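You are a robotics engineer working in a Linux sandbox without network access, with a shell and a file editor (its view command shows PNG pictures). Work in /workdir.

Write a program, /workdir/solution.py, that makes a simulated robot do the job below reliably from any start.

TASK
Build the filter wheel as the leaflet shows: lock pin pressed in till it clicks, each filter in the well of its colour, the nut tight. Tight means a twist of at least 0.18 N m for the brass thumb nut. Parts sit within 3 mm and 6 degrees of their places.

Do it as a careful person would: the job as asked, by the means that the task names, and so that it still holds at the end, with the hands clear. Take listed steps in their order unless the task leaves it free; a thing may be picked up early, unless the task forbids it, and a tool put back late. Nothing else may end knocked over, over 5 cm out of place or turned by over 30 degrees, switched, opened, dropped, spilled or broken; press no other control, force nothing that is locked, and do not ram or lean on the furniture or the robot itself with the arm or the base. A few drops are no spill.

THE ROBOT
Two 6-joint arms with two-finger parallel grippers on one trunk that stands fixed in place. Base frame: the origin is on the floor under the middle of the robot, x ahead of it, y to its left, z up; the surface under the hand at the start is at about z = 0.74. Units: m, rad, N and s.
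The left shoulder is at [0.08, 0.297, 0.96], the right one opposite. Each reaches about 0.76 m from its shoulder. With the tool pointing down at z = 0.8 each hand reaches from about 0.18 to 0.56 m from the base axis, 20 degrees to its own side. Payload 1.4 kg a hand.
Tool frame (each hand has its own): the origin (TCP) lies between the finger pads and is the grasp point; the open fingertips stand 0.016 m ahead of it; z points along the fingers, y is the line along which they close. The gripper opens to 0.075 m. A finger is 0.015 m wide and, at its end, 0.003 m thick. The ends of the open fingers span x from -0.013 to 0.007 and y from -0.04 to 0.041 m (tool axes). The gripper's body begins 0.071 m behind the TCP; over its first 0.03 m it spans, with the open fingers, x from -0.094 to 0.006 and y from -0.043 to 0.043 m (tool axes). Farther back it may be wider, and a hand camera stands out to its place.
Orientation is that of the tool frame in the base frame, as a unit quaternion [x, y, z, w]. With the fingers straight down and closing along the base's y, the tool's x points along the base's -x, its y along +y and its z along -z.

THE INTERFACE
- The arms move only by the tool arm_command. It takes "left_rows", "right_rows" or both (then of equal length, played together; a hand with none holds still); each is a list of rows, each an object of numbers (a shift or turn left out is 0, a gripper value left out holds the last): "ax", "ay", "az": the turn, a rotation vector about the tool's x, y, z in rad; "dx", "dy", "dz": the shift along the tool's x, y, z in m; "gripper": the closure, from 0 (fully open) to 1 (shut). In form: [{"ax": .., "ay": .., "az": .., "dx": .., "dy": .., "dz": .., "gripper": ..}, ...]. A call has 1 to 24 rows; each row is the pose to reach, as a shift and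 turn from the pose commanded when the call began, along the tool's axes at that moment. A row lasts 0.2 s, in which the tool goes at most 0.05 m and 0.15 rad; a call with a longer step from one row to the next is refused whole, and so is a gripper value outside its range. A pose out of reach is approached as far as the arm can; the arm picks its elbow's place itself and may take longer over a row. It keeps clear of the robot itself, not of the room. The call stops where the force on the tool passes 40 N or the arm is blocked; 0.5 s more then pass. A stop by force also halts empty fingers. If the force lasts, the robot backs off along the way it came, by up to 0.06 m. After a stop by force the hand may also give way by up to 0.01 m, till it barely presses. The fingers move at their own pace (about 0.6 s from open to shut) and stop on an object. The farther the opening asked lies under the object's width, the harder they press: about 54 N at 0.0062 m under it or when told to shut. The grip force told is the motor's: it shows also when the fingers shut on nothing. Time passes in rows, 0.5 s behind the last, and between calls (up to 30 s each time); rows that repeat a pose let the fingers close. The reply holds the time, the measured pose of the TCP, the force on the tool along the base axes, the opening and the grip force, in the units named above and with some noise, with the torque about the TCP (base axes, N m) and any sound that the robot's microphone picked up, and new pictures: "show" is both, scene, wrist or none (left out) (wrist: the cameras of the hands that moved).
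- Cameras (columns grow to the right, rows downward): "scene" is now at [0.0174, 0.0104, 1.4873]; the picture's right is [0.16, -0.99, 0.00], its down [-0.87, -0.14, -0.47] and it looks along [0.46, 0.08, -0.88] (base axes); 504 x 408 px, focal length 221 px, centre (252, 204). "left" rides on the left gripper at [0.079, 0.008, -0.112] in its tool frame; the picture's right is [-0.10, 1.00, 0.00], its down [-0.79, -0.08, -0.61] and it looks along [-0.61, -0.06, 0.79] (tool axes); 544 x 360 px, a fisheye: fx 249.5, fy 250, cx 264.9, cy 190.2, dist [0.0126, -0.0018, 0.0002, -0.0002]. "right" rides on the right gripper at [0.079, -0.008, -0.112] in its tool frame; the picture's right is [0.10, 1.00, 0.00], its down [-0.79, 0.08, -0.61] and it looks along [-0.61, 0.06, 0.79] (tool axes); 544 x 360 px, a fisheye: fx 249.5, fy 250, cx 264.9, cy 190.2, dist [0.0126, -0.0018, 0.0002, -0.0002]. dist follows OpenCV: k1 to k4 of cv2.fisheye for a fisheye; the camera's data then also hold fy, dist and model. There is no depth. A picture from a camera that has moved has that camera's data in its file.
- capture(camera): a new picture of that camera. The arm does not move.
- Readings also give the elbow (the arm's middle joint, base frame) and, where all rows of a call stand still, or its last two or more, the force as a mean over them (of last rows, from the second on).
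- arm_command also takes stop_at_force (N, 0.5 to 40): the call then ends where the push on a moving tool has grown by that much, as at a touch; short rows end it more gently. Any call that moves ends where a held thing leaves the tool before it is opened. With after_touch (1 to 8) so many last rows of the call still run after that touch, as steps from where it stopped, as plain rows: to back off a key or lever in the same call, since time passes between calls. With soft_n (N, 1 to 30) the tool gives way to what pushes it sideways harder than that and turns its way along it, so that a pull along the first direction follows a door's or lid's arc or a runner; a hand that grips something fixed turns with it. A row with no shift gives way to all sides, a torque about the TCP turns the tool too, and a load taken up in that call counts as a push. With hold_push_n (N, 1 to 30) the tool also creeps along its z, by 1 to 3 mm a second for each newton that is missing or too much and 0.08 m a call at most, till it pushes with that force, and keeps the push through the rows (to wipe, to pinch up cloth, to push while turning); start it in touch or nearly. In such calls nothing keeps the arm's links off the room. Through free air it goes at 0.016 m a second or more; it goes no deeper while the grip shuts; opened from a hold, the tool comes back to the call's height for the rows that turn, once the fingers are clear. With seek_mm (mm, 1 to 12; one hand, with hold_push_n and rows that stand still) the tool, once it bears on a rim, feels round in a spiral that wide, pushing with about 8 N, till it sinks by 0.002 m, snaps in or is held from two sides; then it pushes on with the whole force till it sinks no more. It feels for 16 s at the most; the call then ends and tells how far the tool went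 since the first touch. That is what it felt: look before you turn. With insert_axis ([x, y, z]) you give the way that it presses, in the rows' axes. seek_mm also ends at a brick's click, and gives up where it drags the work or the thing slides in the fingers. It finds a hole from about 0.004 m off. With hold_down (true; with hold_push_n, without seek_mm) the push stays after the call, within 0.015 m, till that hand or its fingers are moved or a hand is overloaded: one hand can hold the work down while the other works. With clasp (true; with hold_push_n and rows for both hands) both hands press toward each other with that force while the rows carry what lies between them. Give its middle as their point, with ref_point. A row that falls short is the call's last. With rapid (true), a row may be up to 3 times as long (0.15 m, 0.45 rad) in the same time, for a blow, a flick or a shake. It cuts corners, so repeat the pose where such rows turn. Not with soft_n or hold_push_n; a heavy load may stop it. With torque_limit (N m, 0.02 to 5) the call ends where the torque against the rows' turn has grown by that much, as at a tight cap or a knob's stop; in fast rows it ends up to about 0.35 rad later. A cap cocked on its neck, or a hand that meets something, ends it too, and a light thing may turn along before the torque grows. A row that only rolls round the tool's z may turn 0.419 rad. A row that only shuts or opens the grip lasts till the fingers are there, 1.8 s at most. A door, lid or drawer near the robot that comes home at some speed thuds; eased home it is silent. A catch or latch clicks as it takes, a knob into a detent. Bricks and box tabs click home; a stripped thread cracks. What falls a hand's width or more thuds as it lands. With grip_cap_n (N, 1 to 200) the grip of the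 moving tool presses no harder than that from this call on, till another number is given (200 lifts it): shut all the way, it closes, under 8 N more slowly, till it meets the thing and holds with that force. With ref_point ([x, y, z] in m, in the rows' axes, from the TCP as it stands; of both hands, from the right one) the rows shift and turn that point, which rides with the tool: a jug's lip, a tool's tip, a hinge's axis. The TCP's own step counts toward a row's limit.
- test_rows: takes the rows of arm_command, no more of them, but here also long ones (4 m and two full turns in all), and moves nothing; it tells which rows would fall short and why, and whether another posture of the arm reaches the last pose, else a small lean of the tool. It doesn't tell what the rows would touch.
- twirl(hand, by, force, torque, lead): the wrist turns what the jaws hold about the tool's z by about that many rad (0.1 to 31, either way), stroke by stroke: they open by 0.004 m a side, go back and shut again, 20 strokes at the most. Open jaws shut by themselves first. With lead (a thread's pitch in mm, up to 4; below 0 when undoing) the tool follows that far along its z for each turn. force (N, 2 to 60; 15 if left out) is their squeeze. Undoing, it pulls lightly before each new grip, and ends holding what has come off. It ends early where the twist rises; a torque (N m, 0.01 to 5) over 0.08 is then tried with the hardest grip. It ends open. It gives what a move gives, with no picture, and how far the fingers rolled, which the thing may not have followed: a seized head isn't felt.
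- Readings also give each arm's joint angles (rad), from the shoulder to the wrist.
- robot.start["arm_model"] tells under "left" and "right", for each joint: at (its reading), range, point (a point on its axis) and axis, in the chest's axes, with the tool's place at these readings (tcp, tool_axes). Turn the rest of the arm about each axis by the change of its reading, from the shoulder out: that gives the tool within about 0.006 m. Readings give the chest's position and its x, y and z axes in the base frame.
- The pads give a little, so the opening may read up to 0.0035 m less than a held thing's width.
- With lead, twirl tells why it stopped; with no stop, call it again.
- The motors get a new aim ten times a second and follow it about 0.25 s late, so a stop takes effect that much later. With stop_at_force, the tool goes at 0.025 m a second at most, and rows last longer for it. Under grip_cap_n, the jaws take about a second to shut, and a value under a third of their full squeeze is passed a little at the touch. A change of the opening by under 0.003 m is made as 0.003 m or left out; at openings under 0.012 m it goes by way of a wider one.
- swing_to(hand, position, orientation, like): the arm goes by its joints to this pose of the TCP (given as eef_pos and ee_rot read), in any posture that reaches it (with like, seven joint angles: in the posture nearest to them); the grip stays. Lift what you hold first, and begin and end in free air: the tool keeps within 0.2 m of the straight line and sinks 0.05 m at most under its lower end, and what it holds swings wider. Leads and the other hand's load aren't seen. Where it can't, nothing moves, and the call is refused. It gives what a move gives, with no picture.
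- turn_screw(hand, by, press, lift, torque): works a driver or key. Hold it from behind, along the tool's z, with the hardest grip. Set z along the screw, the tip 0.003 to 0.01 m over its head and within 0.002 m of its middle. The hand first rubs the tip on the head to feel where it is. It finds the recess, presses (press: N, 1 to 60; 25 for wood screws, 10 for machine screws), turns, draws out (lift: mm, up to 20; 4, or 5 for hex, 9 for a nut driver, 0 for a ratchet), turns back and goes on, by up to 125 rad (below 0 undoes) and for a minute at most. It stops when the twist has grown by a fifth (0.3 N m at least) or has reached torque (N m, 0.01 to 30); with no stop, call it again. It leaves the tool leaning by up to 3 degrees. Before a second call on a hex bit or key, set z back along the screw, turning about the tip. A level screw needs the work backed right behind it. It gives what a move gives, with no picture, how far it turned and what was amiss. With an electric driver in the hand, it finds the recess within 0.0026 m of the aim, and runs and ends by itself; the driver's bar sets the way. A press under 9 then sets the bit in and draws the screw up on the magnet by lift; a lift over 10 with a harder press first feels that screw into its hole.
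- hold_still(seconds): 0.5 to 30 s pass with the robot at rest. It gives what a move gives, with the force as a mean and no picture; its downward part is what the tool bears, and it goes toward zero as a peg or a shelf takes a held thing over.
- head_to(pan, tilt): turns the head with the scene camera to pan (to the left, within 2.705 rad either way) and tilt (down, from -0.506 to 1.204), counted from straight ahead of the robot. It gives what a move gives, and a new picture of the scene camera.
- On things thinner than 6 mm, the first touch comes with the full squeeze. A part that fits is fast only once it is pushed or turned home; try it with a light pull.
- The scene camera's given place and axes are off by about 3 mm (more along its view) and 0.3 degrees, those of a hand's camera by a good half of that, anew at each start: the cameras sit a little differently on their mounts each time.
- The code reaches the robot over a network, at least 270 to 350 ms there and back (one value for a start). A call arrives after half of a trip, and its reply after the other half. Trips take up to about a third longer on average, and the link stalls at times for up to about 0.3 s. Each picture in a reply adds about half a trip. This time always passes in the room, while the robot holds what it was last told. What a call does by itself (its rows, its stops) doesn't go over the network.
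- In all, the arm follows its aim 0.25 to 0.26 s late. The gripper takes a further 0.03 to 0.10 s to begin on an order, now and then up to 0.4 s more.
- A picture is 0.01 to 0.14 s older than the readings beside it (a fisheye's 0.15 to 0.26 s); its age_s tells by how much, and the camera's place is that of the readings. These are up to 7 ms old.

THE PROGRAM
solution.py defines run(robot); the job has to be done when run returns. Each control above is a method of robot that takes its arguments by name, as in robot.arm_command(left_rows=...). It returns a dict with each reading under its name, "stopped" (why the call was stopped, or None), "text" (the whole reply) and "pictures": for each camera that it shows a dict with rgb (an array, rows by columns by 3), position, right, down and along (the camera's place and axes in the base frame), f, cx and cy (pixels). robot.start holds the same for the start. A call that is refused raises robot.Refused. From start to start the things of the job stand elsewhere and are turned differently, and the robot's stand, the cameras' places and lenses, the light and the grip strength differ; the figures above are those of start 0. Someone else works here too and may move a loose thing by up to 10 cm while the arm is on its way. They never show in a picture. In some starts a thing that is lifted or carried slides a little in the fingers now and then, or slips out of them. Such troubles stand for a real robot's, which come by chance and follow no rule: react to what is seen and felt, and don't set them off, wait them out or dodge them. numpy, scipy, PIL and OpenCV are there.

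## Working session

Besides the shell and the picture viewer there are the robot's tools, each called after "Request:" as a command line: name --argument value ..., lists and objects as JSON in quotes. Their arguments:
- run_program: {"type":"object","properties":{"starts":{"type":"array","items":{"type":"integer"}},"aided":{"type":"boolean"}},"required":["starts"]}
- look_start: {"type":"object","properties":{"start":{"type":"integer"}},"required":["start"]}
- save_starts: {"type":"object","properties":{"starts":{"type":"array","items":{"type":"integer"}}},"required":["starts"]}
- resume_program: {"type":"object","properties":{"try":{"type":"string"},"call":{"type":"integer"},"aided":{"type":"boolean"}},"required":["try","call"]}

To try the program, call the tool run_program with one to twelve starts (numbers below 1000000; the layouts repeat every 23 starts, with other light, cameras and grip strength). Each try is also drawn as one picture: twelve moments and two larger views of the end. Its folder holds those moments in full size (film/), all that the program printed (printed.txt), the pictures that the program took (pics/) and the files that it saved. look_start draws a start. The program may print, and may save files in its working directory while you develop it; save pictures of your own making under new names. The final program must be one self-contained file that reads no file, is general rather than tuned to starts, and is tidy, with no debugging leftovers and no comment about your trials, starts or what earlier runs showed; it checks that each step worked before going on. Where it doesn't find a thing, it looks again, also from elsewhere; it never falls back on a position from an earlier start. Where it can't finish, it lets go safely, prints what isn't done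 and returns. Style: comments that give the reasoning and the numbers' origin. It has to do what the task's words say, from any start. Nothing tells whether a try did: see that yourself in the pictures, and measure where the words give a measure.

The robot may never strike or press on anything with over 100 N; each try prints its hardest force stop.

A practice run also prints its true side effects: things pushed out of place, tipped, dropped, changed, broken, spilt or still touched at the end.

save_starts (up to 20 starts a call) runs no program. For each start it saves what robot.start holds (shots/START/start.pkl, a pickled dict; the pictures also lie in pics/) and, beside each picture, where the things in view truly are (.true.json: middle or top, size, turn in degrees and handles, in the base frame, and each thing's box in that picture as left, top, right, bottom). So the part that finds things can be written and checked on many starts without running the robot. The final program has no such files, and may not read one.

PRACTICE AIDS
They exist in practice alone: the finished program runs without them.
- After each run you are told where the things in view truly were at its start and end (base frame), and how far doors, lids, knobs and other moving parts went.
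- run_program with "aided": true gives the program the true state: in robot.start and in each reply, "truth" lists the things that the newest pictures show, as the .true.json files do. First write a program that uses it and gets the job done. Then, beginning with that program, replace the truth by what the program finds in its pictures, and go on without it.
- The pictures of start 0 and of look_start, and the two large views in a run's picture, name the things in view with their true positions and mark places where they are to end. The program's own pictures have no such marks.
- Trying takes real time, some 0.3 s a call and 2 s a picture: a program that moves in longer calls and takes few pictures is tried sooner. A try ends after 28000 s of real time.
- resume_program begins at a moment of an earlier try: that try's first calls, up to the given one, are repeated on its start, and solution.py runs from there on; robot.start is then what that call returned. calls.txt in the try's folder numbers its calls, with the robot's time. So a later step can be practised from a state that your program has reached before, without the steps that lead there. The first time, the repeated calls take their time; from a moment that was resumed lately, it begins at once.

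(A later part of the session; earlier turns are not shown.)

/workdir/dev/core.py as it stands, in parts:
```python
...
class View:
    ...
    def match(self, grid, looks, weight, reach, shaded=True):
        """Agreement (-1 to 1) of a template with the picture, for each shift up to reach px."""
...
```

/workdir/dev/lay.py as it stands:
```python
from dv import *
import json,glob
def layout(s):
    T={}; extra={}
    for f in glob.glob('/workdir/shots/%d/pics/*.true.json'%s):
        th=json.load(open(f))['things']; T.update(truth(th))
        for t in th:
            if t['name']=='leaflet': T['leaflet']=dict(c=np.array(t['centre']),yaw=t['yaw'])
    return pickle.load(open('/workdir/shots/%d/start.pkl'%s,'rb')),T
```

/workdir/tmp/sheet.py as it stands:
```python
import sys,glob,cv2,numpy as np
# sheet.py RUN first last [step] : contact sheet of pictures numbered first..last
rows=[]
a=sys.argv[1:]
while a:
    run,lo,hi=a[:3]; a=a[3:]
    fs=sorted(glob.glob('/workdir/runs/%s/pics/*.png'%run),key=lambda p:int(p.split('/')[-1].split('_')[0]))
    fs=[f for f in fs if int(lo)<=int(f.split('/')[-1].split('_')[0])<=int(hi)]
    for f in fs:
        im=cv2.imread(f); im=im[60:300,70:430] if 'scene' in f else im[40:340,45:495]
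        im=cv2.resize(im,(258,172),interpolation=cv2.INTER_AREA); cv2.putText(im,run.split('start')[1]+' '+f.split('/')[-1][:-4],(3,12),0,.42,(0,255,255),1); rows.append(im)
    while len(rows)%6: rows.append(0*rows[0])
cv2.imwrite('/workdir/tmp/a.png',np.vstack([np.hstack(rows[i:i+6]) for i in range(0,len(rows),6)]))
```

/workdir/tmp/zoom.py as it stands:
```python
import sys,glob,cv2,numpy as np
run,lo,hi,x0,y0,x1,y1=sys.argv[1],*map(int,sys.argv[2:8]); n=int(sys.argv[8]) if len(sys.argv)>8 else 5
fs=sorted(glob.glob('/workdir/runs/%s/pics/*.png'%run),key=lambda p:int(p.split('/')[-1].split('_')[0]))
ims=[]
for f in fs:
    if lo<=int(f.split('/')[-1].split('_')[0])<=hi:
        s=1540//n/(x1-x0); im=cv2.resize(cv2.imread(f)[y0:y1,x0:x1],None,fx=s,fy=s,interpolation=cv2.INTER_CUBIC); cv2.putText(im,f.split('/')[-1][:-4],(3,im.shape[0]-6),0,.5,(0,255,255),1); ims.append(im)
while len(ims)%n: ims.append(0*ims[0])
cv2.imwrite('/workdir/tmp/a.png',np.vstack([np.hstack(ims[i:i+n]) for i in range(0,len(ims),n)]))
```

```bash
cd /workdir && sed -n 360,690p src/c_vision.py
```

```text
    def measure(self, body, points, tangents, steps, reach):
        """Find the edges within reach px: sensitivities, misses in px, and trust (0 to 1)."""
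        p, R = body.pose()
        world = p + points @ R.T
        pixels, normals, slopes = self.across(world, tangents @ R.T)
        offsets = np.arange(-reach - 1, reach + 1.01, 0.25)
        track = pixels[:, None] + offsets[:, None] * normals[:, None]
        along = (normals[:, ::-1] * [-1, 1])[:, None]
        profile = sum(sample(self.light, track + k * along, cv2.INTER_CUBIC) for k in (-1, 0, 1)) / 3
        rise = np.einsum('nsc,nc->ns', profile[:, 4:] - profile[:, :-4], steps)
        if body.name == 'washer':       # bright steel, or dull grey
            rise = np.abs(rise)
        before, peak, after = rise[:, :-2], rise[:, 1:-1], rise[:, 2:]
        offsets = offsets[3:-3]
        score = np.where((peak >= before) & (peak > after), peak, 0) * np.exp(-(offsets / reach) ** 2)
        best = np.arange(len(points)), score.argmax(1)
        a, b, c = before[best], peak[best], after[best]
        miss = offsets[best[1]] + 0.125 * np.clip((a - c) / (a - 2 * b + c - 1e-9), -1, 1)
        if body.span < 0.06:    # blur would pass for a change of size, so its distance is left alone
            sight = unit(p + R @ body.middle - self.camera.pose()[0])
            slopes = slopes - np.outer(slopes @ sight, sight)
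        # Grain grows about as the root of the brightness.
        strength = np.maximum(b, 0) * (score[best] > 0) / np.sqrt(np.abs(profile).mean((1, 2)) + 0.02)
        return self.sensitivity(body, world, slopes), miss, np.clip(strength / 0.25 - 0.2, 0, 1)


Find = namedtuple('Find', 'score place yaw tilt')


class World:
    """The parts, the hands and the cameras, as far as the pictures have shown them."""

    def __init__(self, start):
        self.belief = Belief()
        self.table = Frame(self.belief, None, TABLE * EZ, np.eye(3), spreads(0, 2, 0, 0))
        self.head = Frame(self.belief, None, np.zeros(3), np.eye(3), np.zeros(6))
        self.hands = {side: Hand(self.belief, start, side) for side in ('left', 'right')}
        self.parts = {name: Body(self.belief, name) for name in SHAPES}

    def head_view(self, picture):
        self.head.put(None, picture['position'], camera_axes(picture), spreads(3, 4, 0.3, 0.3))
        return View(picture, self.head)

    def scene(self, view=None):
        things = [part for part in self.parts.values() if part.known]
        if view is not None and view.camera.parent is not None:
            things.append(view.camera.parent)
        return [(thing, *thing.pose()) for thing in things]

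    @staticmethod
    def resting(name, place, yaw, tilt):
        """A part's pose over the table, when it rests on a level surface at this place."""
        R = rot(yaw * EZ) @ rot(-tilt * EY)
        return (place + underside(name, tilt) * EZ - R @ waist(name) if tilt else place), R

    def lay(self, part, place, yaw, tilt=0.0):
        """Take it that a part rests there. On top of other things it may well be askew."""
        part.loose = spreads(10, 0.1, 0.1, 10) if place[2] == 0 else spreads(6, 5, 12, 12)
        part.put(self.table, *self.resting(part.name, place, yaw, tilt), part.loose)
        part.known = True

    def grasp(self, part, hand):
        """Shut jaws have centred the part and squared its axis; it may yet pivot or slide in them."""
        part.attach(hand, np.array([0.4 * MM, 2 * MM, 0.4 * MM, 2 * DEG, 1 * DEG, 2 * DEG]))
        part.loose = np.array([3 * MM, 0.3 * MM, 3 * MM, 1 * DEG, 8 * DEG, 1 * DEG])
        p, R = part.local()
        lever, H = R @ waist(part.name), np.zeros((2, len(self.belief.x)))
        H[:, part.slot] = np.r_[EY, np.cross(lever, EY)], np.r_[0 * EY, np.cross(R[:, 2], EY)]
        miss = -np.array([p[1] + lever[1], R[1, 2]])
        self.belief.P = self.belief.solve(self.belief.x.copy(), H, miss, np.array([0.2 * MM, 0.5 * DEG]) ** -2)

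    def candidates(self, view, part, low, high, tilt=0.0, level=0.0):
        """Search a rectangle for a part resting at a level over the table: a list of Finds."""
        eye, top = view.camera.pose()[0], self.table.pose()[0]
        p, R = self.resting(part.name, level * EZ, 0, tilt)
        height = top[2] + (level if part.name == 'leaflet' else (p + R @ part.middle)[2])
        turns = part.name in ('lamp', 'turret') or np.sin(tilt) > 0.5
        yaws = (np.arange(-18, 19, 3) if part.name == 'leaflet' else np.arange(0, 360, 10 if turns else 360)) * DEG
        around = [thing for thing in self.scene(view) if thing[0] is not part and thing[0] not in self.riders(part)]

        def staged(place, yaw, others=()):
            p, R = self.resting(part.name, np.r_[place[:2], level], yaw, tilt)
            riders = [(body, p + top + R @ body.local()[0], R @ body.local()[1]) for body in self.riders(part)]
            return [(part, p + top, R), *riders, *(around if level else others)]

        def free(place):
            return self.room(np.r_[place[:2], height][None], part, *self.riders(part))[0]

        def peaks(place, drawn, reach, count):
            agreement, shifts = view.match(*drawn[:3], reach)
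            tops = (agreement == cv2.dilate(agreement, np.ones((5, 5)))) & (agreement > 0.25)
            order = np.argsort(-agreement[tops])[:count]
            rays = view.rays(view.project(np.array([*place[:2], height])) + shifts[tops][order])
            return zip(agreement[tops][order], eye + rays * (height - eye[2]) / rays[:, 2:])

        # A part looks much the same over a tile that is a quarter of its distance wide.
        tile = 0.25 * np.linalg.norm(np.r_[(low + high) / 2, height] - eye)
        counts = np.ceil((high - low) / tile).astype(int)
        rough = []
        for index in np.ndindex(*counts):
            place = low + (np.array(index) + 0.5) * (high - low) / counts
            drawn = [d for d in (view.template(staged(place, yaw), 0) for yaw in yaws[::3]) if d is not None]
            drawn = [d for d in drawn if d[0].shape == drawn[0][0].shape]
            if drawn:
                blend = drawn[0][0], np.mean([d[1] for d in drawn], 0), np.max([d[2] for d in drawn], 0)
                scale = np.abs(view.slopes(np.array([[*place, height]]))[0, :, :2]).sum(1).max()
                rough += [(score, spot) for score, spot in peaks(place, blend, 0.55 * tile * scale, 4)
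                          if np.all((spot[:2] > low) & (spot[:2] < high))]
        found, tried = [], []
        for _, spot in sorted(rough, key=lambda entry: -entry[0]):
            fresh = all(np.linalg.norm(spot - old) > min(part.span, 0.06) for old in tried)
            if len(tried) < (4 if part.span > 0.06 else 14) and fresh and free(spot) > 0:
                tried.append(spot)
                drawn = [(view.template(staged(spot, yaw, around), 0), yaw) for yaw in yaws]
                fits = [Find(score, np.r_[place[:2], level], yaw, tilt) for d, yaw in drawn if d and d[3] > 0.4
                        for score, place in peaks(spot, d, 0.12 * np.ptp(d[0][0, :, 0]) + 2, 1)]
                if fits:
                    best = max(fits, key=lambda fit: fit.score)
                    found.append(best._replace(score=view.evidence(staged(best.place, best.yaw, around), 0)))
        # It has to lie clear of the other things, and on top of something.
        return sorted((find for find in found if free(find.place) > 2 * MM
                       and (not level or self.room((find.place + top)[None], part)[0] < 8 * MM)),
                      key=lambda find: -find.score)

    def riders(self, part):
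        return [body for body in self.parts.values() if body.parent is part and body.known]

    def search(self, view, part, centre, reach):
        """Look for a part around a point, also fallen over or lying on the lamp; best Find first."""
        tilts = dict(lamp=[0], turret=[0], keeper=[0], pin=[90], nut=[0, 90, 180]).get(part.name, [0, 90])
        lamp, places = self.parts['lamp'], [(0.0, centre[:2] - reach, centre[:2] + reach)]
        if lamp.known and part is not lamp:
            low = np.maximum(centre[:2] - reach, lamp.pose()[0][:2] - 0.11)
            high = np.minimum(centre[:2] + reach, lamp.pose()[0][:2] + 0.11)
            levels = [38 * MM] + [level for name, level in (('turret', 59 * MM), ('keeper', 74 * MM))
                                  if self.parts[name].parent is lamp]
            places += [(level, low, high) for level in levels if np.all(high > low)]
        return sorted((find for (level, low, high), tilt in itertools.product(places, tilts)
                       for find in self.candidates(view, part, low, high, tilt * DEG, level)),
                      key=lambda find: -find.score)

    def shows(self, view, part):
        """How strongly (up to 1) a picture shows the part where it is believed to be."""
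        scene = self.scene(view)
        return view.evidence(scene, [thing[0] for thing in scene].index(part))

    def identify(self, view, part):
        """Which loose part this is: cells differ in colour, the washer from the diffuser by its bore."""
        names = [name for name in next((group for group in TWINS if part.name in group), [part.name])
                 if name == part.name or self.parts[name].parent is not self.parts['lamp']]
        scene = self.scene(view)
        drawn = view.template(scene, [thing[0] for thing in scene].index(part))
        if drawn and part.name in TINTS:
            chroma = np.linalg.norm(drawn[1][..., 1:], axis=2) * drawn[2]
            hue = np.median(sample(view.features, drawn[0])[chroma > 0.8 * chroma.max(), 1:], axis=0)
            return max(names, key=lambda name: unit(features(np.array(TINTS[name]))[1:]) @ hue)
        if drawn and 'washer' in names and len(names) > 1 and abs(part.pose()[1][2, 2]) > 0.9:
            face = crown(part) + np.stack(np.meshgrid(np.arange(-12, 13), np.arange(-12, 13), 0), -1)[:, :, 0] * MM
            shade = blur(sample(view.features, view.project(face))[..., 0], 1)
            pit = cv2.morphologyEx(shade, cv2.MORPH_BLACKHAT, np.ones((11, 11)))[7:-7, 7:-7].max()
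            return 'washer' if pit > 0.4 else 'diffuser'
        return part.name

    def exchange(self, part, twin):
        """Two parts have been taken for each other."""
        for field in ('slot', 'parent', 'p', 'R', 'known', 'loose'):
            mine, theirs = getattr(part, field), getattr(twin, field)
            setattr(part, field, theirs)
            setattr(twin, field, mine)

    def face_pin(self, view):
        """The pin's head looks alike both ways round; turn it to where the shaft's streaks show."""
        pin = self.parts['pin']
        middle, axis = pin.point(waist('pin')), pin.pose()[1][:, 2]
        across = unit(np.cross(axis, middle - view.camera.pose()[0]))
        along, aside = np.meshgrid(np.linspace(13, 21, 9) * MM, np.linspace(-5, 5, 21) * MM)

        def streaks(way):
            pixels = view.project(middle + along[..., None] * way + aside[..., None] * across)
            steps = np.diff(np.median(sample(view.features, pixels)[..., 0], axis=1))
            return np.abs(steps).sum() - abs(steps.sum())       # a plain edge counts for nothing

        if streaks(axis) > streaks(-axis):
            p, R = pin.local()
            pin.put(pin.parent, p + 2 * R @ waist('pin'), R @ rot(np.pi * EX), spreads(1, 1, 1, 3))

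    def find_table_edge(self, view):
        """The table's front edge is the step from dark to bright that runs along the base's y."""
        x, y = np.meshgrid(np.arange(0.12, 0.5, 0.002), np.arange(-0.25, 0.45, 0.01))
        ground = sample(view.light, view.project(np.dstack([x, y, np.full_like(x, TABLE)])))
        profile = np.median(np.minimum(ground.mean(2), 1.0), axis=0)
        edge = x[0, 2 + np.argmax(profile[4:] - profile[:-4])]
        self.lay(self.parts['floor'], np.array([edge + 5 * MM, 0, 0]), 0)

    def survey(self, view):
        """Find the parts not yet known anywhere within the arms' reach."""
        if not self.parts['floor'].known:
            self.find_table_edge(view)
        low, high = np.array([self.parts['floor'].p[0] - 0.01, -0.5]), np.array([0.85, 0.75])
        for name in ('lamp', 'turret', 'leaflet'):
            part = self.parts[name]
            found = [] if part.known else self.candidates(view, part, low, high)
            if found and found[0].score > (0.25 if name == 'leaflet' else 0.45):
                self.lay(part, *found[0][1:])
        small = [part for part in self.parts.values() if not part.known and part.span < 0.06]
        for _ in range(2):      # a faint part stands out once the spots of the others are taken
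            self.share_out(view, [part for part in small if not part.known], low, high)
        self.observe(view)
        for part in small:
            if part.known and part.name in TINTS:
                self.exchange(part, self.parts[self.identify(view, part)])

    def share_out(self, view, wanted, low, high):
        """The small parts resemble each other, so the spots found are assigned to them as a whole."""
        spots, offers = [], {}
        for i, part in enumerate(wanted):
            for find in self.candidates(view, part, low, high, 90 * DEG * (part.name == 'pin')):
                if find.score > 0.45:
                    near = [j for j, spot in enumerate(spots) if np.linalg.norm(spot - find.place) < 16 * MM]
                    spots += [] if near else [find.place]
                    offers.setdefault((i, near[0] if near else len(spots) - 1), find)
        worth = np.zeros((len(wanted), len(spots)))
        for pair, find in offers.items():
            worth[pair] = find.score ** 3
        for pair in zip(*linear_sum_assignment(-worth)):
            if pair in offers:
                self.lay(wanted[pair[0]], *offers[pair][1:])

    def room(self, points, *apart):
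        """How far each point is from the nearest known thing, those named left out."""
        room = np.full(len(points), np.inf)
        centre = points.mean(0)
        extent = np.linalg.norm(points - centre, axis=1).max()
        for body, p, R in self.scene():
            near = np.linalg.norm(p + R @ body.middle - centre) < body.span + extent + 0.05
            if near and body not in apart and body.name != 'floor':
                local = (points - p) @ R
                room = np.minimum(room, np.min([solid.gap(local) for solid in body.solids], axis=0))
        return room

    def clearance(self, p, R, spheres, *apart):
        """Least distance of spheres on a tool with this pose from the robot, the table and the things."""
        points = p + spheres[:, :3] @ R.T
        room = [self.room(points, *apart), TRUNK.gap(points), points[:, 2] - self.table.pose()[0][2]]
        return np.min(room - spheres[:, 3])

    def spot(self, view, scene, k):
        """Match the scene's k-th body near its place. Gives the agreement, the sensitivities of
        its place in the picture, its miss there, and that miss's spread in px; or None."""
        body, p, R = scene[k]
        drawn = view.template(scene, k)
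        if drawn is None or drawn[3] < 0.3:
            return None
        centre = (p + R @ body.middle)[None]
        H = view.sensitivity(body, np.repeat(centre, 2, 0), view.slopes(centre)[0])
        doubt = 3 * np.sqrt(np.linalg.eigvalsh(H @ self.belief.P @ H.T)[-1]) + 4
        reach = min(doubt + 0.5 * np.linalg.norm(H[:, body.slot] * body.loose), 70)
        agreement, shifts = view.match(*drawn[:3], reach, shaded=body.name not in PALE)
        # Things mostly stay put: a match far from the expected place has to be clearly better.
        merit = agreement + 0.1 * np.exp(-np.sum(shifts ** 2, axis=2) / doubt ** 2)
        best = np.unravel_index(merit.argmax(), merit.shape)
        step = shifts[0, 1, 0] - shifts[0, 0, 0]
        return agreement[best], H, shifts[best], 0.6 * step + 0.1 * np.linalg.norm(shifts[best]) + 0.3

    def observe(self, view):
        """Bring the belief into line with a picture.

        Gives each part's agreement with it, for the parts that should be in plain view."""
        belief, scene = self.belief, self.scene(view)
        agreements, spotted = {}, {}
        for k, (body, _, _) in enumerate(scene):
            found = None if body.name in ('hand', 'floor', 'leaflet') else self.spot(view, scene, k)
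            if found:
                agreements[body.name] = found[0]
                if found[0] > (0.65 if body.parent is view.camera.parent else 0.5):
                    spotted[body] = found[1:]
        self.sort_out(spotted)
        prior = belief.x.copy()
        if spotted:
            H, miss, sigma = (np.concatenate([entry[i] * np.ones((2, 1) if i == 0 else 2)
                                              for entry in spotted.values()]) for i in range(3))
            belief.solve(prior, H, miss, sigma ** -2.0)
        hand = view.camera.parent
        bodies = list(spotted) + [body for body, _, _ in scene if hand in (body, getattr(body, 'parent', 0))]
        P = belief.P
        for reaches in ((6, 4.5), (3.5, 2.5), (2, 1.5)):
            scene, rims = self.scene(view), {}
            for k, (body, _, _) in enumerate(scene):
                if body in bodies:
                    outline = view.edges(scene, k)
                    if len(outline[0]) >= 6:
                        rims[body] = outline
            for reach in reaches if rims else ():
                rows = []
                for body, outline in rims.items():
                    H, miss, trust = view.measure(body, *outline, reach)
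                    # The errors along one outline hang together: it counts as 12 to 30 points.
                    share = min(1, (30 if body.span > 0.06 else 12) / len(miss))
                    rows.append((H, miss, share * trust / (0.3 ** 2 + (0.9 * miss / reach) ** 2)))
                P = belief.solve(prior, *map(np.concatenate, zip(*rows)))
        belief.P = P
        return agreements

    def sort_out(self, spotted):
        """A part found where the others don't allow it has been moved: free its place."""
        freed = []
        while spotted:
            bodies = list(spotted)
            H = np.vstack([spotted[body][0] for body in bodies])
            miss = np.concatenate([spotted[body][1] for body in bodies])
            noise = np.repeat([spotted[body][2] ** 2 for body in bodies], 2)
            inverse = np.linalg.inv(H @ self.belief.P @ H.T + np.diag(noise))
            pull = (inverse @ miss).reshape(-1, 2)
            odd = [v @ np.linalg.solve(inverse[2 * i:2 * i + 2, 2 * i:2 * i + 2], v) for i, v in enumerate(pull)]
            if max(odd) < 11:       # chi-square with two degrees of freedom, 99.6 %
                return
            body = bodies[int(np.argmax(odd))]
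            if body in freed:
                del spotted[body]
            else:
                freed.append(body)
                self.belief.loosen(body.slot, body.loose)
```

```bash
cd /workdir && ls runs/050_start89/pics/*.png | wc -l; python tmp/sheet.py 050_start89 105 146
```

```text
99
```

View /workdir/tmp/a.png

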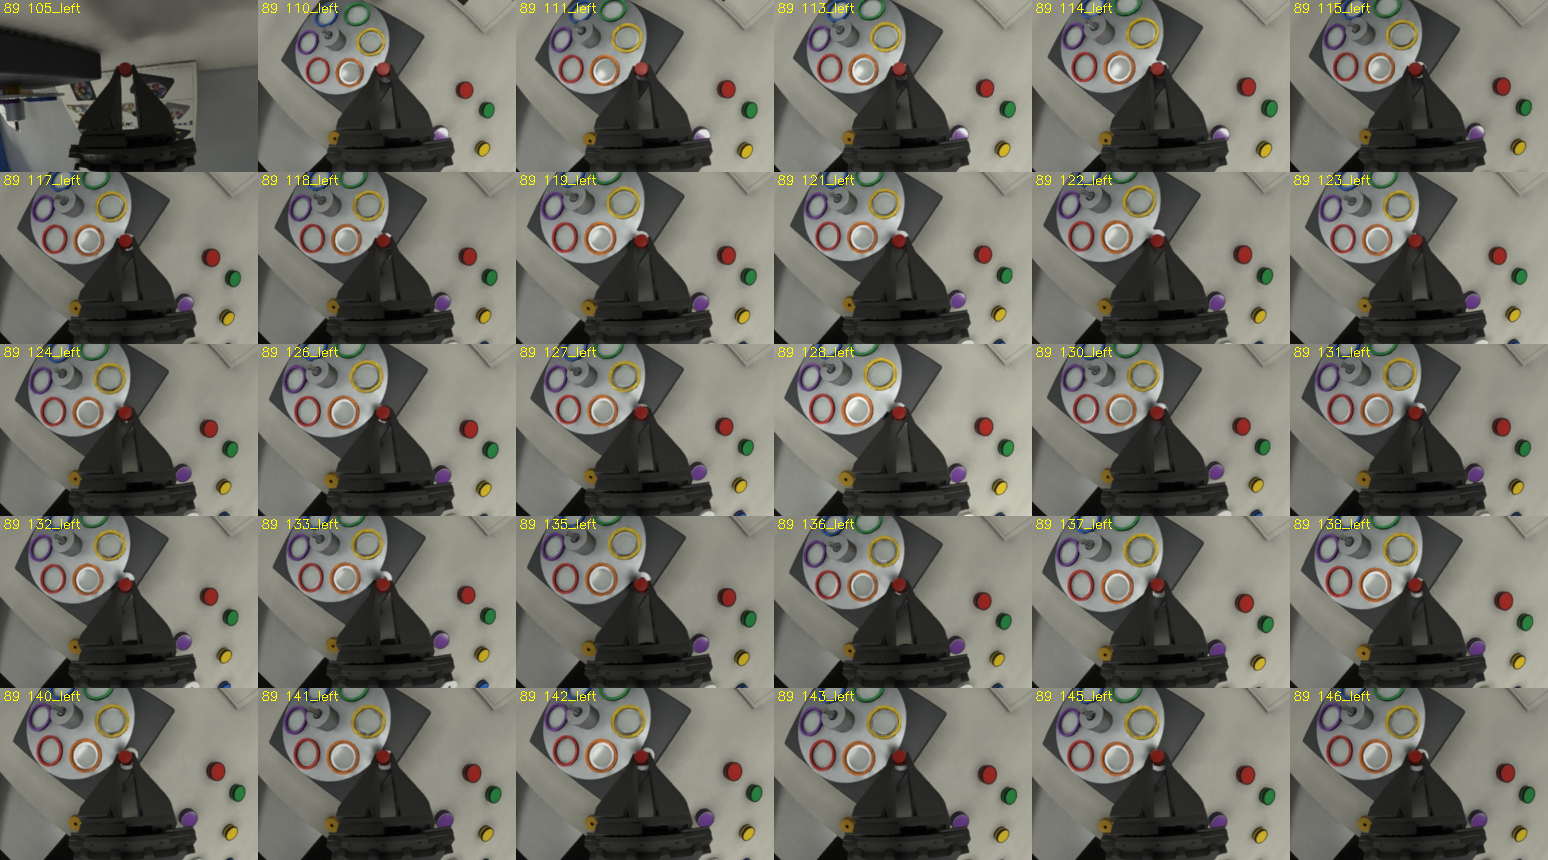

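```bash
cd /workdir && OMP_NUM_THREADS=1 python tmp/fake62.py 050_start89 89 146 100 105 110 115 119 123 128 133 142 2>&1 | tail -70
```

```text
step collar 4
  far 21 [ -0.89   0.21 -30.2 ]
  far 24 [ -0.78  -0.36 -67.26]
  far 32 [-89.96 244.09  22.38]
  far 34 [-91.3  245.87 -13.01]
  far 35 [ -1.86   0.12 -72.99]
step collar 35
step diffuser 35
  far 38 [ -1.58   1.31 -61.91]
Setback: the hand falls short of its goal
Traceback (most recent call last):
  File "/workdir/tmp/fake62.py", line 47, in <module>
    try: job.build()
         ~~~~~~~~~^^
  File "/workdir/dev/core.py", line 2085, in build
    self.complete([self.parts[name] for name in stage])
    ~~~~~~~~~~~~~^^^^^^^^^^^^^^^^^^^^^^^^^^^^^^^^^^^^^^
  File "/workdir/dev/core.py", line 2098, in complete
    self.recover(trouble)
    ~~~~~~~~~~~~^^^^^^^^^
  File "/workdir/dev/core.py", line 2080, in recover
    self.refresh()
    ~~~~~~~~~~~~^^
  File "/workdir/dev/core.py", line 1638, in refresh
    view = self.overview()
  File "/workdir/dev/core.py", line 1552, in overview
    self.use(None)
    ~~~~~~~~^^^^^^
  File "/workdir/dev/core.py", line 1545, in use
    other.park()
    ~~~~~~~~~~^^
  File "/workdir/dev/core.py", line 1269, in park
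    self.travel(self.chain.shoulder * [1, 1, 0] + polar(0.27, away, 1.0), attitude(away, 0))
    ~~~~~~~~~~~^^^^^^^^^^^^^^^^^^^^^^^^^^^^^^^^^^^^^^^^^^^^^^^^^^^^^^^^^^^^^^^^^^^^^^^^^^^^^
  File "/workdir/dev/core.py", line 1254, in travel
    self.anchor()
    ~~~~~~~~~~~^^
  File "/workdir/dev/core.py", line 1161, in anchor
    reply = self.robot.swing_to(hand=self.side, position=p.tolist(), like=np.insert(aim, 2, 0).tolist(),
            ^^^^^^^^^^^^^^^^^^^
AttributeError: 'Fake' object has no attribute 'swing_to'
```

View /workdir/tmp/a.png

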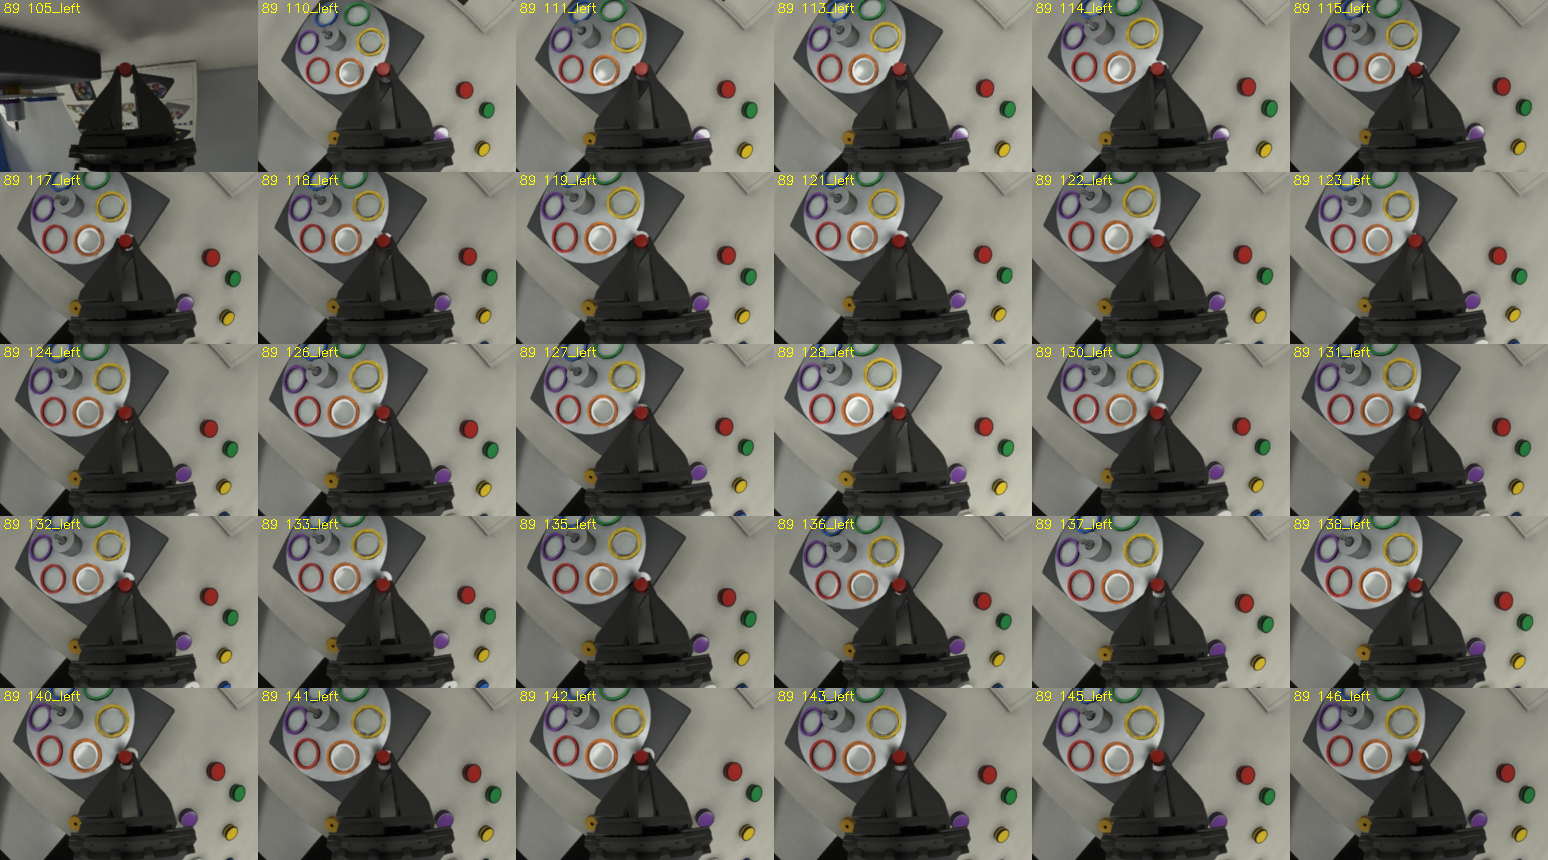

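```bash
cd /workdir && cat dev/stub.py dev/dj.py L; cat dev/inj.py; cat tmp/reach1.py
```

```text
import sys; sys.path.insert(0,'/workdir/dev')
from dj import *
def run(robot): go(robot)
"""Dev harness: runs the Job with logging against the truth."""
from dv import *
import core,traceback,os
class Rec(Log):
    def __getattr__(s,name):
        fn=Log.__getattr__(s,name)
        def call(**kw):
            r=fn(**kw)
            s.rec.append((s.n,name,kw,{k:({c:{a:b for a,b in p.items() if a!='rgb'} for c,p in v.items()} if k=='pictures' and v else v) for k,v in r.items()}))
            return r
        return call
R=None
def err(part):
    t=R.now.get(part.name)
    return '-' if t is None else '%s'%((centre(part)-t['c'])*1e3).round(1)
def rel(job,part):
    T=R.T; n=part.name
    if n not in R.now or 'lamp' not in T: return '-'
    return '%s t%d'%((rot(-T['lamp']['yaw']*DEG*EZ)@(T[n]['c']-T['lamp']['c']*[1,1,0]-TABLE*EZ-MID[n]*MM*EZ)*1e3-SEATS[n][0]*1e3).round(1),T[n]['tilt'])
def tilt(part): return np.arccos(np.clip(part.pose()[1][2,2],-1,1))/DEG
def lean(arm): z=arm.hand.pose()[1]; return np.arcsin(z[:,2]@np.cross(z[:,1],EZ))/DEG
class DJob(Job):
    def tell(s,tag,part): R.say('  %s #%d bel %s t%.0f true %s agr %.2f lamp %.2f'%(tag,R.n,(s.offset(part)*1e3).round(1),tilt(part),rel(s,part),s.arm.seen.get(part.name,-1),s.arm.seen.get('lamp',-1)))
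    def advance(s,part):
        if not (part.known and s.lamp.known and s.placed(part)) or part.name in('pin','nut'):
            s.save(); R.say('STEP',part.name,'#%d'%R.n,'err',((centre(part)-R.T[part.name]['c'])*1e3).round(0) if part.known and part.name in R.T else part.known)
        return Job.advance(s,part)
    def confirm(s,part):
        sh=s.world.shows(s.arm.view,part) if part is not s.lamp else 1
        if s.arm.seen.get(part.name,1)<.7 or sh<.55: R.say("  confirm #%d"%R.n,part.name,"%.2f shows %.2f"%(s.arm.seen.get(part.name,-1),sh),err(part))
        Job.confirm(s,part)
    def grip(s,part,leg):
        R.say(' grip',leg.arm.side,'merit %.1f'%leg.merit,'tilt %.0f>%.0f'%(leg.start.tilt/DEG,leg.end.tilt/DEG),'to',leg.end.middle); Job.grip(s,part,leg)
        R.say('  held #%d lean %.0f open %.1f agr %.2f err %s tilt %.0f true %s'%(R.n,lean(s.arm),s.arm.hand.opening*1e3,s.arm.seen.get(part.name,-1),err(part),tilt(part),R.T.get(part.name,{}).get('tilt')))
    def lower(s,*a,**k):
        if s.arm.held: s.tell('above',s.arm.held)
        Job.lower(s,*a,**k)
        if s.arm.held: s.tell('lower',s.arm.held)
    def seated(s,part): ok=Job.seated(s,part); s.tell('seated %s %s %.2f'%(part.name,ok,s.world.shows(s.arm.view,part)),part); return ok
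    def locate(s,part): R.say(' LOCATE',part.name,R.T.get(part.name)); Job.locate(s,part); R.say(' located',err(part),'tilt %.0f'%tilt(part),R.T.get(part.name))
    def inspect(s,part,find): R.say('  inspect #%d %.2f'%(R.n,find.score),find.place*1e3,'tilt %.0f'%(find.tilt/DEG)); return Job.inspect(s,part,find)
    def slide(s,part,way): R.say(' SLIDE',way[0].side,way[2]*1e3,way[3],R.T.get(part.name)); Job.slide(s,part,way); R.say('  slid',err(part),R.T.get(part.name))
    def recover(s,t): R.say('RECOVER #%d'%R.n,t); s.save(t); Job.recover(s,t)
    def align_turret(s):
        n=R.n; Job.align_turret(s); R.say(' aligned #%d-%d true'%(n,R.n),R.T['turret']['yaw']-R.T['lamp']['yaw'] if 'turret' in R.T else '')
    def release(s,*p):
        a=s.arm
        if a.held.name=='nut': R.say('  nut #%d twist %.2f z %.1f true %s'%(R.n,a.reply[a.side+'_ft_torque'][2],a.held.pose()[0][2]*1e3-740,R.T.get('nut',{}).get('z')))
        return Job.release(s,*p)
    def push(s,f): part=s.arm.held; Job.push(s,f); s.tell('push %d %s'%(f,s.clicked),part)
    def save(s,t=None):
        s.pending=None if t is None else (str(t),t.part.name if isinstance(t,Lost) else None)
        s.hook(None); pickle.dump((s,R.T),open('ck%d.pkl'%R.n,'wb')); s.hook(R)
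    def hook(s,r):
        s.robot=r
        for a in s.arms: a.robot=r
    def resume(s):
        if s.pending: s.recover(Lost(s.parts[s.pending[1]]) if s.pending[1] else Trouble(s.pending[0]))
        for stage in STAGES:
            if not s.done>=set(stage): s.complete([s.parts[n] for n in stage])
        s.use(None)
def go(robot,ck=None,body=None):
    global R
    import shutil; shutil.copy(core.__file__,"core_used.py"); R=Rec(robot); t0=time.time(); core.print=lambda *a: R.say('>>',*a); res='ok'
    if ck:
        job,T=pickle.load(open(ck,'rb')); R.T={**T,**R.T}; R.now={}; R.n=int(ck.split('ck')[-1][:-4]); job.hook(R)
    else: R.now={}; job=DJob(R)
    try:
        if body: body(job,R)
        elif ck: job.resume()
        else: job.build()
    except Trouble as e: res='TROUBLE %s'%e; job.give_up()
    except Exception: res='EXC'; R.say(traceback.format_exc())
    R.head_to(pan=.15,tilt=1.0)
    pickle.dump((robot.start,R.rec),open('rec.pkl','wb'))
    R.say('END',res,'done',len(job.done),'calls',R.n,'real %.0f'%(time.time()-t0),'|',*['%s %s'%(n[:3],rel(job,job.parts[n])) for n in SEATS if n in R.now])
    print(res,len(job.done))
#!/bin/bash
# prints a run's log without plain calls; -a keeps them; -s short
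f=$(ls -d /workdir/runs/$1* | head -1)/log.txt
if [ "$2" = -a ]; then cut -c1-220 $f
elif [ "$2" = -s ]; then grep -E '^(>>|END|Traceback|\w*Error| LOCATE| located| SLIDE)|seated \w+ False' $f | cut -c1-${3:-150}; grep -E '^  #[0-9]+ .*(STOP|heard|out of reach)' $f | sed -E 's/ F \[[^]]*\] open [0-9.]+ [0-9.]+//' | cut -c1-${3:-150}
else grep -v -E '^  #[0-9]+ ' $f | cut -c1-200; grep -E '^  #[0-9]+ .*(STOP|heard|out of reach)' $f | cut -c1-200; fi
"""Dev: a biased aim for the pin, to see the recovery."""
import dj; from dj import *
BIAS={62:(0,4),39:(0,-5),16:(0,8),5:(4,3)}
class BJob(DJob):
    bias=np.zeros(3); left=0
    def hold(s):
        p,a=Job.hold(s)
        if s.arm.held.name=='pin' and s.left>0 and getattr(s,'inserting',False):
            p=p-(s.lamp.pose()[1]@s.bias)@s.arm.hand.pose()[1]
        return p,a
    def insert(s,part,yaw):
        s.inserting=True
        try: Job.insert(s,part,yaw)
        except Trouble:
            if part.name=='pin': s.left=0
            raise
        finally: s.inserting=False
    def lower(s,*a,**k):
        DJob.lower(s,*a,**k)
        if getattr(s,'inserting',False) and s.arm.held.name=='pin': s.left-=1
    def follow_turret(s):
        a=s.tab_miss(); R=dj.R
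        try: Job.follow_turret(s)
        finally: R.say('  follow #%d %.1f -> %.1f true %.1f shows %.2f lamp %.2f'%(R.n,-a/DEG,-s.tab_miss()/DEG,wrap((R.T['turret']['yaw']-R.T['lamp']['yaw'])*DEG)/DEG,s.world.shows(s.arm.view,s.turret),s.arm.seen.get('lamp',-1)))
def body(bias,count):
    def go_(job,R):
        job.__class__=BJob; job.bias=np.r_[bias,0]*MM; job.left=count
        if not hasattr(job,'turret'): job.turret=job.parts['turret']
        if not job.done:
            job.world.survey(job.overview()); job.complete([job.parts[n] for n in STAGES[0]])
        job.complete([job.parts[n] for n in ('turret','pin')])
    return go_
import sys; sys.path.insert(0,'/workdir/dev')
from lay import *
def setup(s,upto):
    start,T=layout(s); job=Job(type('R',(),dict(start=start))); W=job.world
    lay_truth(W,T)
    if 'leaflet' in T:
        y=wrap((T['leaflet']['yaw']+90)*DEG); W.lay(W.parts['leaflet'],T['leaflet']['c']*[1,1,0]-polar(.076,y),y)
    W.lay(W.parts['floor'],np.array([.25,0,0]),0)
    for n in SEATS:
        if n==upto: break
        p=W.parts[n]; p.R=job.lamp.pose()[1]; job.fix(p)
    return job,T
if __name__=='__main__':
  for upto in ('collar','blue'):
    job,T=setup(14,upto); b=job.parts['blue']; print(upto,job.parts['leaflet'].known,job.parts['leaflet'].pose()[0],b.pose()[0])
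    P=Planner(job.arms,b); rest=rests('blue',b.point(waist('blue')),EZ)[0]
    for arm in job.arms:
        for lean in LEANS[LEANS>.6]:
            hold=hold_for('blue',lean,rest); row=[]
            for d in range(-30,31,5):
                yaw=heading(rest.middle-arm.chain.shoulder)+d*DEG; p,R=tool_pose(hold,rest.middle,EZ,yaw)
                m=arm.hand.joints_for(p,R)[1]; c=job.world.clearance(p,R,P.spheres,b)
                row.append('%4.0f/%3.0f%s'%(m*100,c*1e3,'*' if m>.02 and c>0 else ' '))
            print(arm.side[0],'%2.0f'%(lean/DEG),*row)
```

```bash
cd /workdir && python tmp/zoom.py 050_start89 95 146 200 90 330 200 8; ls runs/050_start89/pics/*.png | xargs -n1 basename | tr '\n' ' '
```

```text
000_left.png 000_right.png 000_scene.png 004_scene.png 007_left.png 008_left.png 009_left.png 012_left.png 013_left.png 016_left.png 018_left.png 019_left.png 021_left.png 022_left.png 024_left.png 028_left.png 032_left.png 034_left.png 035_left.png 038_left.png 039_left.png 044_left.png 045_left.png 047_left.png 048_left.png 052_left.png 055_left.png 058_left.png 059_left.png 060_left.png 063_left.png 064_left.png 067_left.png 068_left.png 070_left.png 071_left.png 073_left.png 074_left.png 078_left.png 082_left.png 083_left.png 087_left.png 089_left.png 092_left.png 096_left.png 100_left.png 101_left.png 102_left.png 104_left.png 105_left.png 110_left.png 111_left.png 113_left.png 114_left.png 115_left.png 117_left.png 118_left.png 119_left.png 121_left.png 122_left.png 123_left.png 124_left.png 126_left.png 127_left.png 128_left.png 130_left.png 131_left.png 132_left.png 133_left.png 135_left.png 136_left.png 137_left.png 138_left.png 140_left.png 141_left.png 142_left.png 143_left.png 145_left.png 146_left.png 148_left.png 150_left.png 153_left.png 155_left.png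 157_left.png 159_left.png 161_left.png 164_left.png 166_left.png 168_left.png 170_left.png 172_left.png 175_left.png 177_left.png 179_left.png 181_left.png 183_left.png 186_left.png 188_left.png 190_left.png 
```

View /workdir/tmp/a.png

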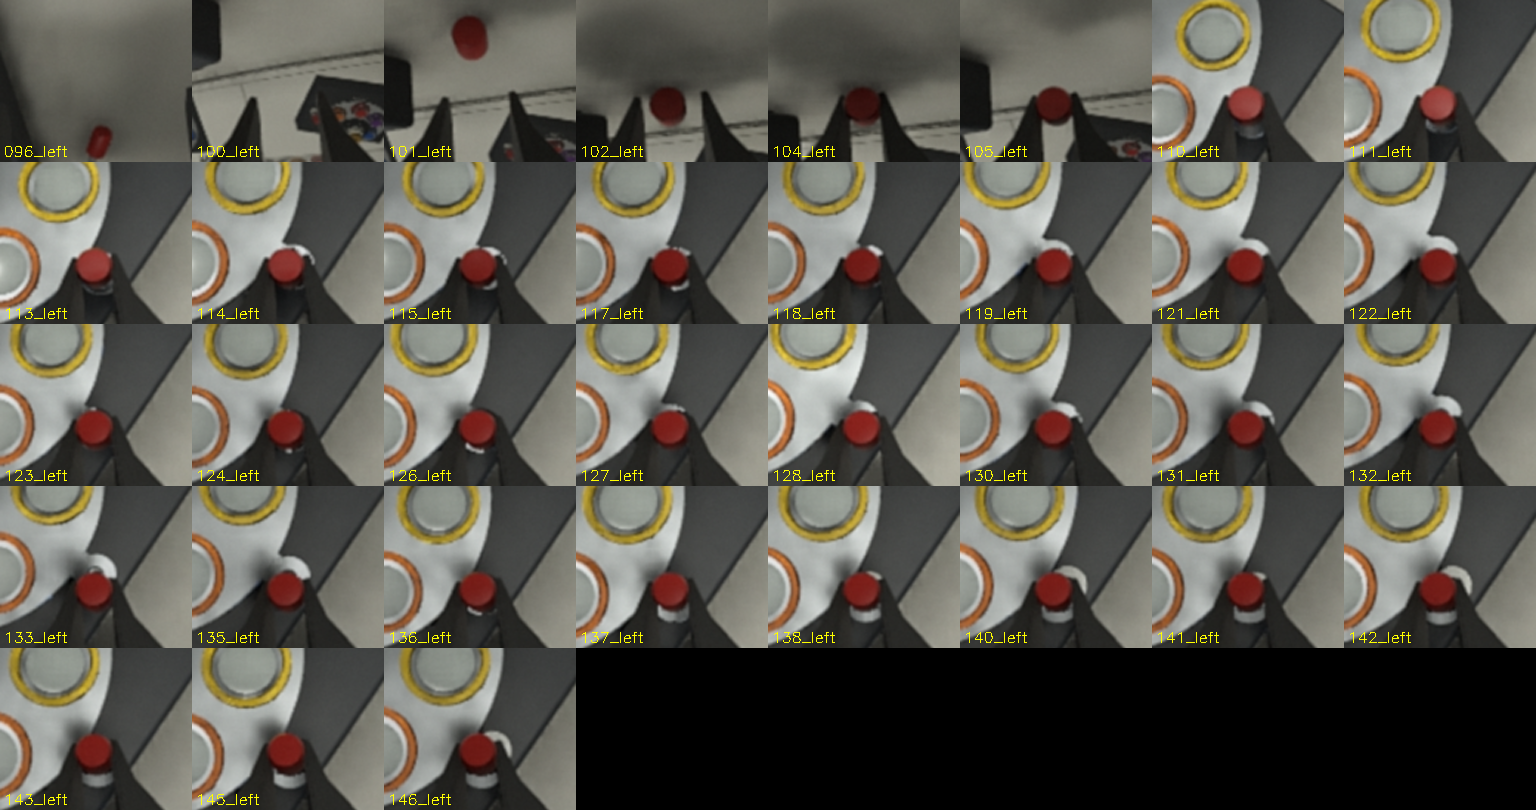

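```bash
cd /workdir && cat > tmp/pinstat.py <<'E'
import glob,re,sys
for f in sorted(glob.glob('/workdir/runs/0[3-4]*/log.txt')):
    L=[l.rstrip() for l in open(f) if not re.match(r'  #\d+ ',l)]
    on=False; out=[]
    for l in L:
        if l.startswith('STEP'): on=l.startswith('STEP pin')
        if on and l.startswith(' grip'): out.append(['|',l.split('to')[0][6:]]); 
        if on and out and 'held' in l: out[-1].append('lean '+l.split('lean')[1].split()[0]); out[-1].append(0)
        if on and out and l.startswith('  lower') and isinstance(out[-1][-1],int): out[-1][-1]+=1
    if out: print(f.split('/')[-2],*[' '.join(map(str,o)) for o in out if 'tilt 0>0' not in o[1]])
E
python tmp/pinstat.py
```

```text
032_start10 | left merit 1.3 tilt -90>0  lean -34 2
032_start14 | left merit 1.8 tilt -90>-90  lean -0 1 | right merit 1.5 tilt 90>0  lean 50 2
032_start2 | left merit 1.2 tilt -90>0  lean -34 2
032_start3 | left merit 1.4 tilt -90>0  lean -37 2
032_start5 | left merit 1.2 tilt -90>0  lean -30 2
032_start9 | left merit 2.1 tilt -90>-90  lean -0 1 | left merit 1.3 tilt -90>0  lean -34 2
035_start0 | left merit 1.4 tilt 90>0  lean 44 2
035_start1 | left merit 1.6 tilt 90>90  lean -0 1 | right merit 1.4 tilt -90>0  lean -34 2
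035_start11 | left merit 2.1 tilt 90>90  lean -0 1 | left merit 1.5 tilt 90>0  lean 47 2
035_start12 | left merit 1.3 tilt -90>0  lean -37 2
035_start13 | left merit 1.3 tilt 90>0  lean 50 2
035_start15 | left merit 2.0 tilt -90>-90  lean 0 1 | right merit 1.5 tilt 90>0  lean 50 2
035_start16 | left merit 1.4 tilt 90>0  lean 50 2
035_start17 | left merit 1.9 tilt -90>-90  lean -0 1 | right merit 1.5 tilt 90>0  lean 50 2
035_start4 | left merit 1.6 tilt 90>90  lean -0 1 | left merit 1.4 tilt -90>0  lean -34 2
035_start6 | left merit 2.0 tilt -90>-90  lean -0 1 | left merit 1.4 tilt -90>0  lean -37 2
035_start7 | left merit 2.1 tilt -90>-90  | left merit 1.7 tilt -90>-90  lean 20 1 | right merit 1.4 tilt -90>0  lean -37 2
035_start8 | left merit 1.6 tilt 90>90  lean 0 1 | left merit 1.4 tilt 90>0  lean 47 2
038_start10 | left merit 1.4 tilt -90>0  lean -37 2
038_start14 | left merit 1.8 tilt -90>-90  lean -0 1 | right merit 1.5 tilt 90>0  lean 50 2
038_start18 | left merit 1.5 tilt 90>0  lean 47 2
038_start19 | left merit 1.2 tilt 90>0  lean 44 2
038_start2 | left merit 1.2 tilt -90>0  lean -34 2
038_start20 | left merit 1.5 tilt 90>0  lean 47 2
038_start21 | left merit 1.5 tilt -90>-90  lean -0 1 | left merit 1.4 tilt 90>0  lean 50 2
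038_start22 | left merit 1.4 tilt -90>0  lean -34 2
038_start3 | left merit 1.4 tilt -90>0  lean -37 2
038_start4 | left merit 1.9 tilt 90>90  lean -0 1 | left merit 1.3 tilt -90>0  lean -34 2
038_start5 | left merit 1.2 tilt -90>0  lean -30 2
038_start9 | left merit 2.1 tilt -90>-90  lean -0 1 | left merit 1.4 tilt -90>0  lean -34 2
039_start23 | left merit 1.4 tilt -90>0  lean -37 2
039_start24 | left merit 1.6 tilt 90>90  lean -0 1 | right merit 1.4 tilt -90>0  lean -34 2
039_start25 | left merit 1.2 tilt -90>0  lean -34 2
039_start26 | left merit 1.4 tilt -90>0  lean -37 2
039_start29 | left merit 2.0 tilt -90>-90  lean 0 1 | left merit 1.4 tilt -90>0  lean -34 2
039_start30 | left merit 1.9 tilt -90>-90  lean -0 1 | right merit 1.9 tilt -90>-90  lean -0 1 | right merit 1.4 tilt -90>0  lean -34 2
039_start31 | left merit 1.6 tilt 90>90  lean 10 1 | left merit 1.5 tilt 90>0  lean 50 2
039_start37 | left merit 2.0 tilt -90>-90  lean 0 1 | right merit 1.5 tilt 90>0  lean 50 2
045_start50 | left merit 1.6 tilt 90>90  lean -0 1 | left merit 1.4 tilt -90>0  lean -34 5
045_start62 | left merit 1.4 tilt -90>0  lean -30 2
046_start62 | left merit 1.4 tilt -90>0  lean -30 3 | left merit 1.4 tilt -90>0  lean -30 2
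```

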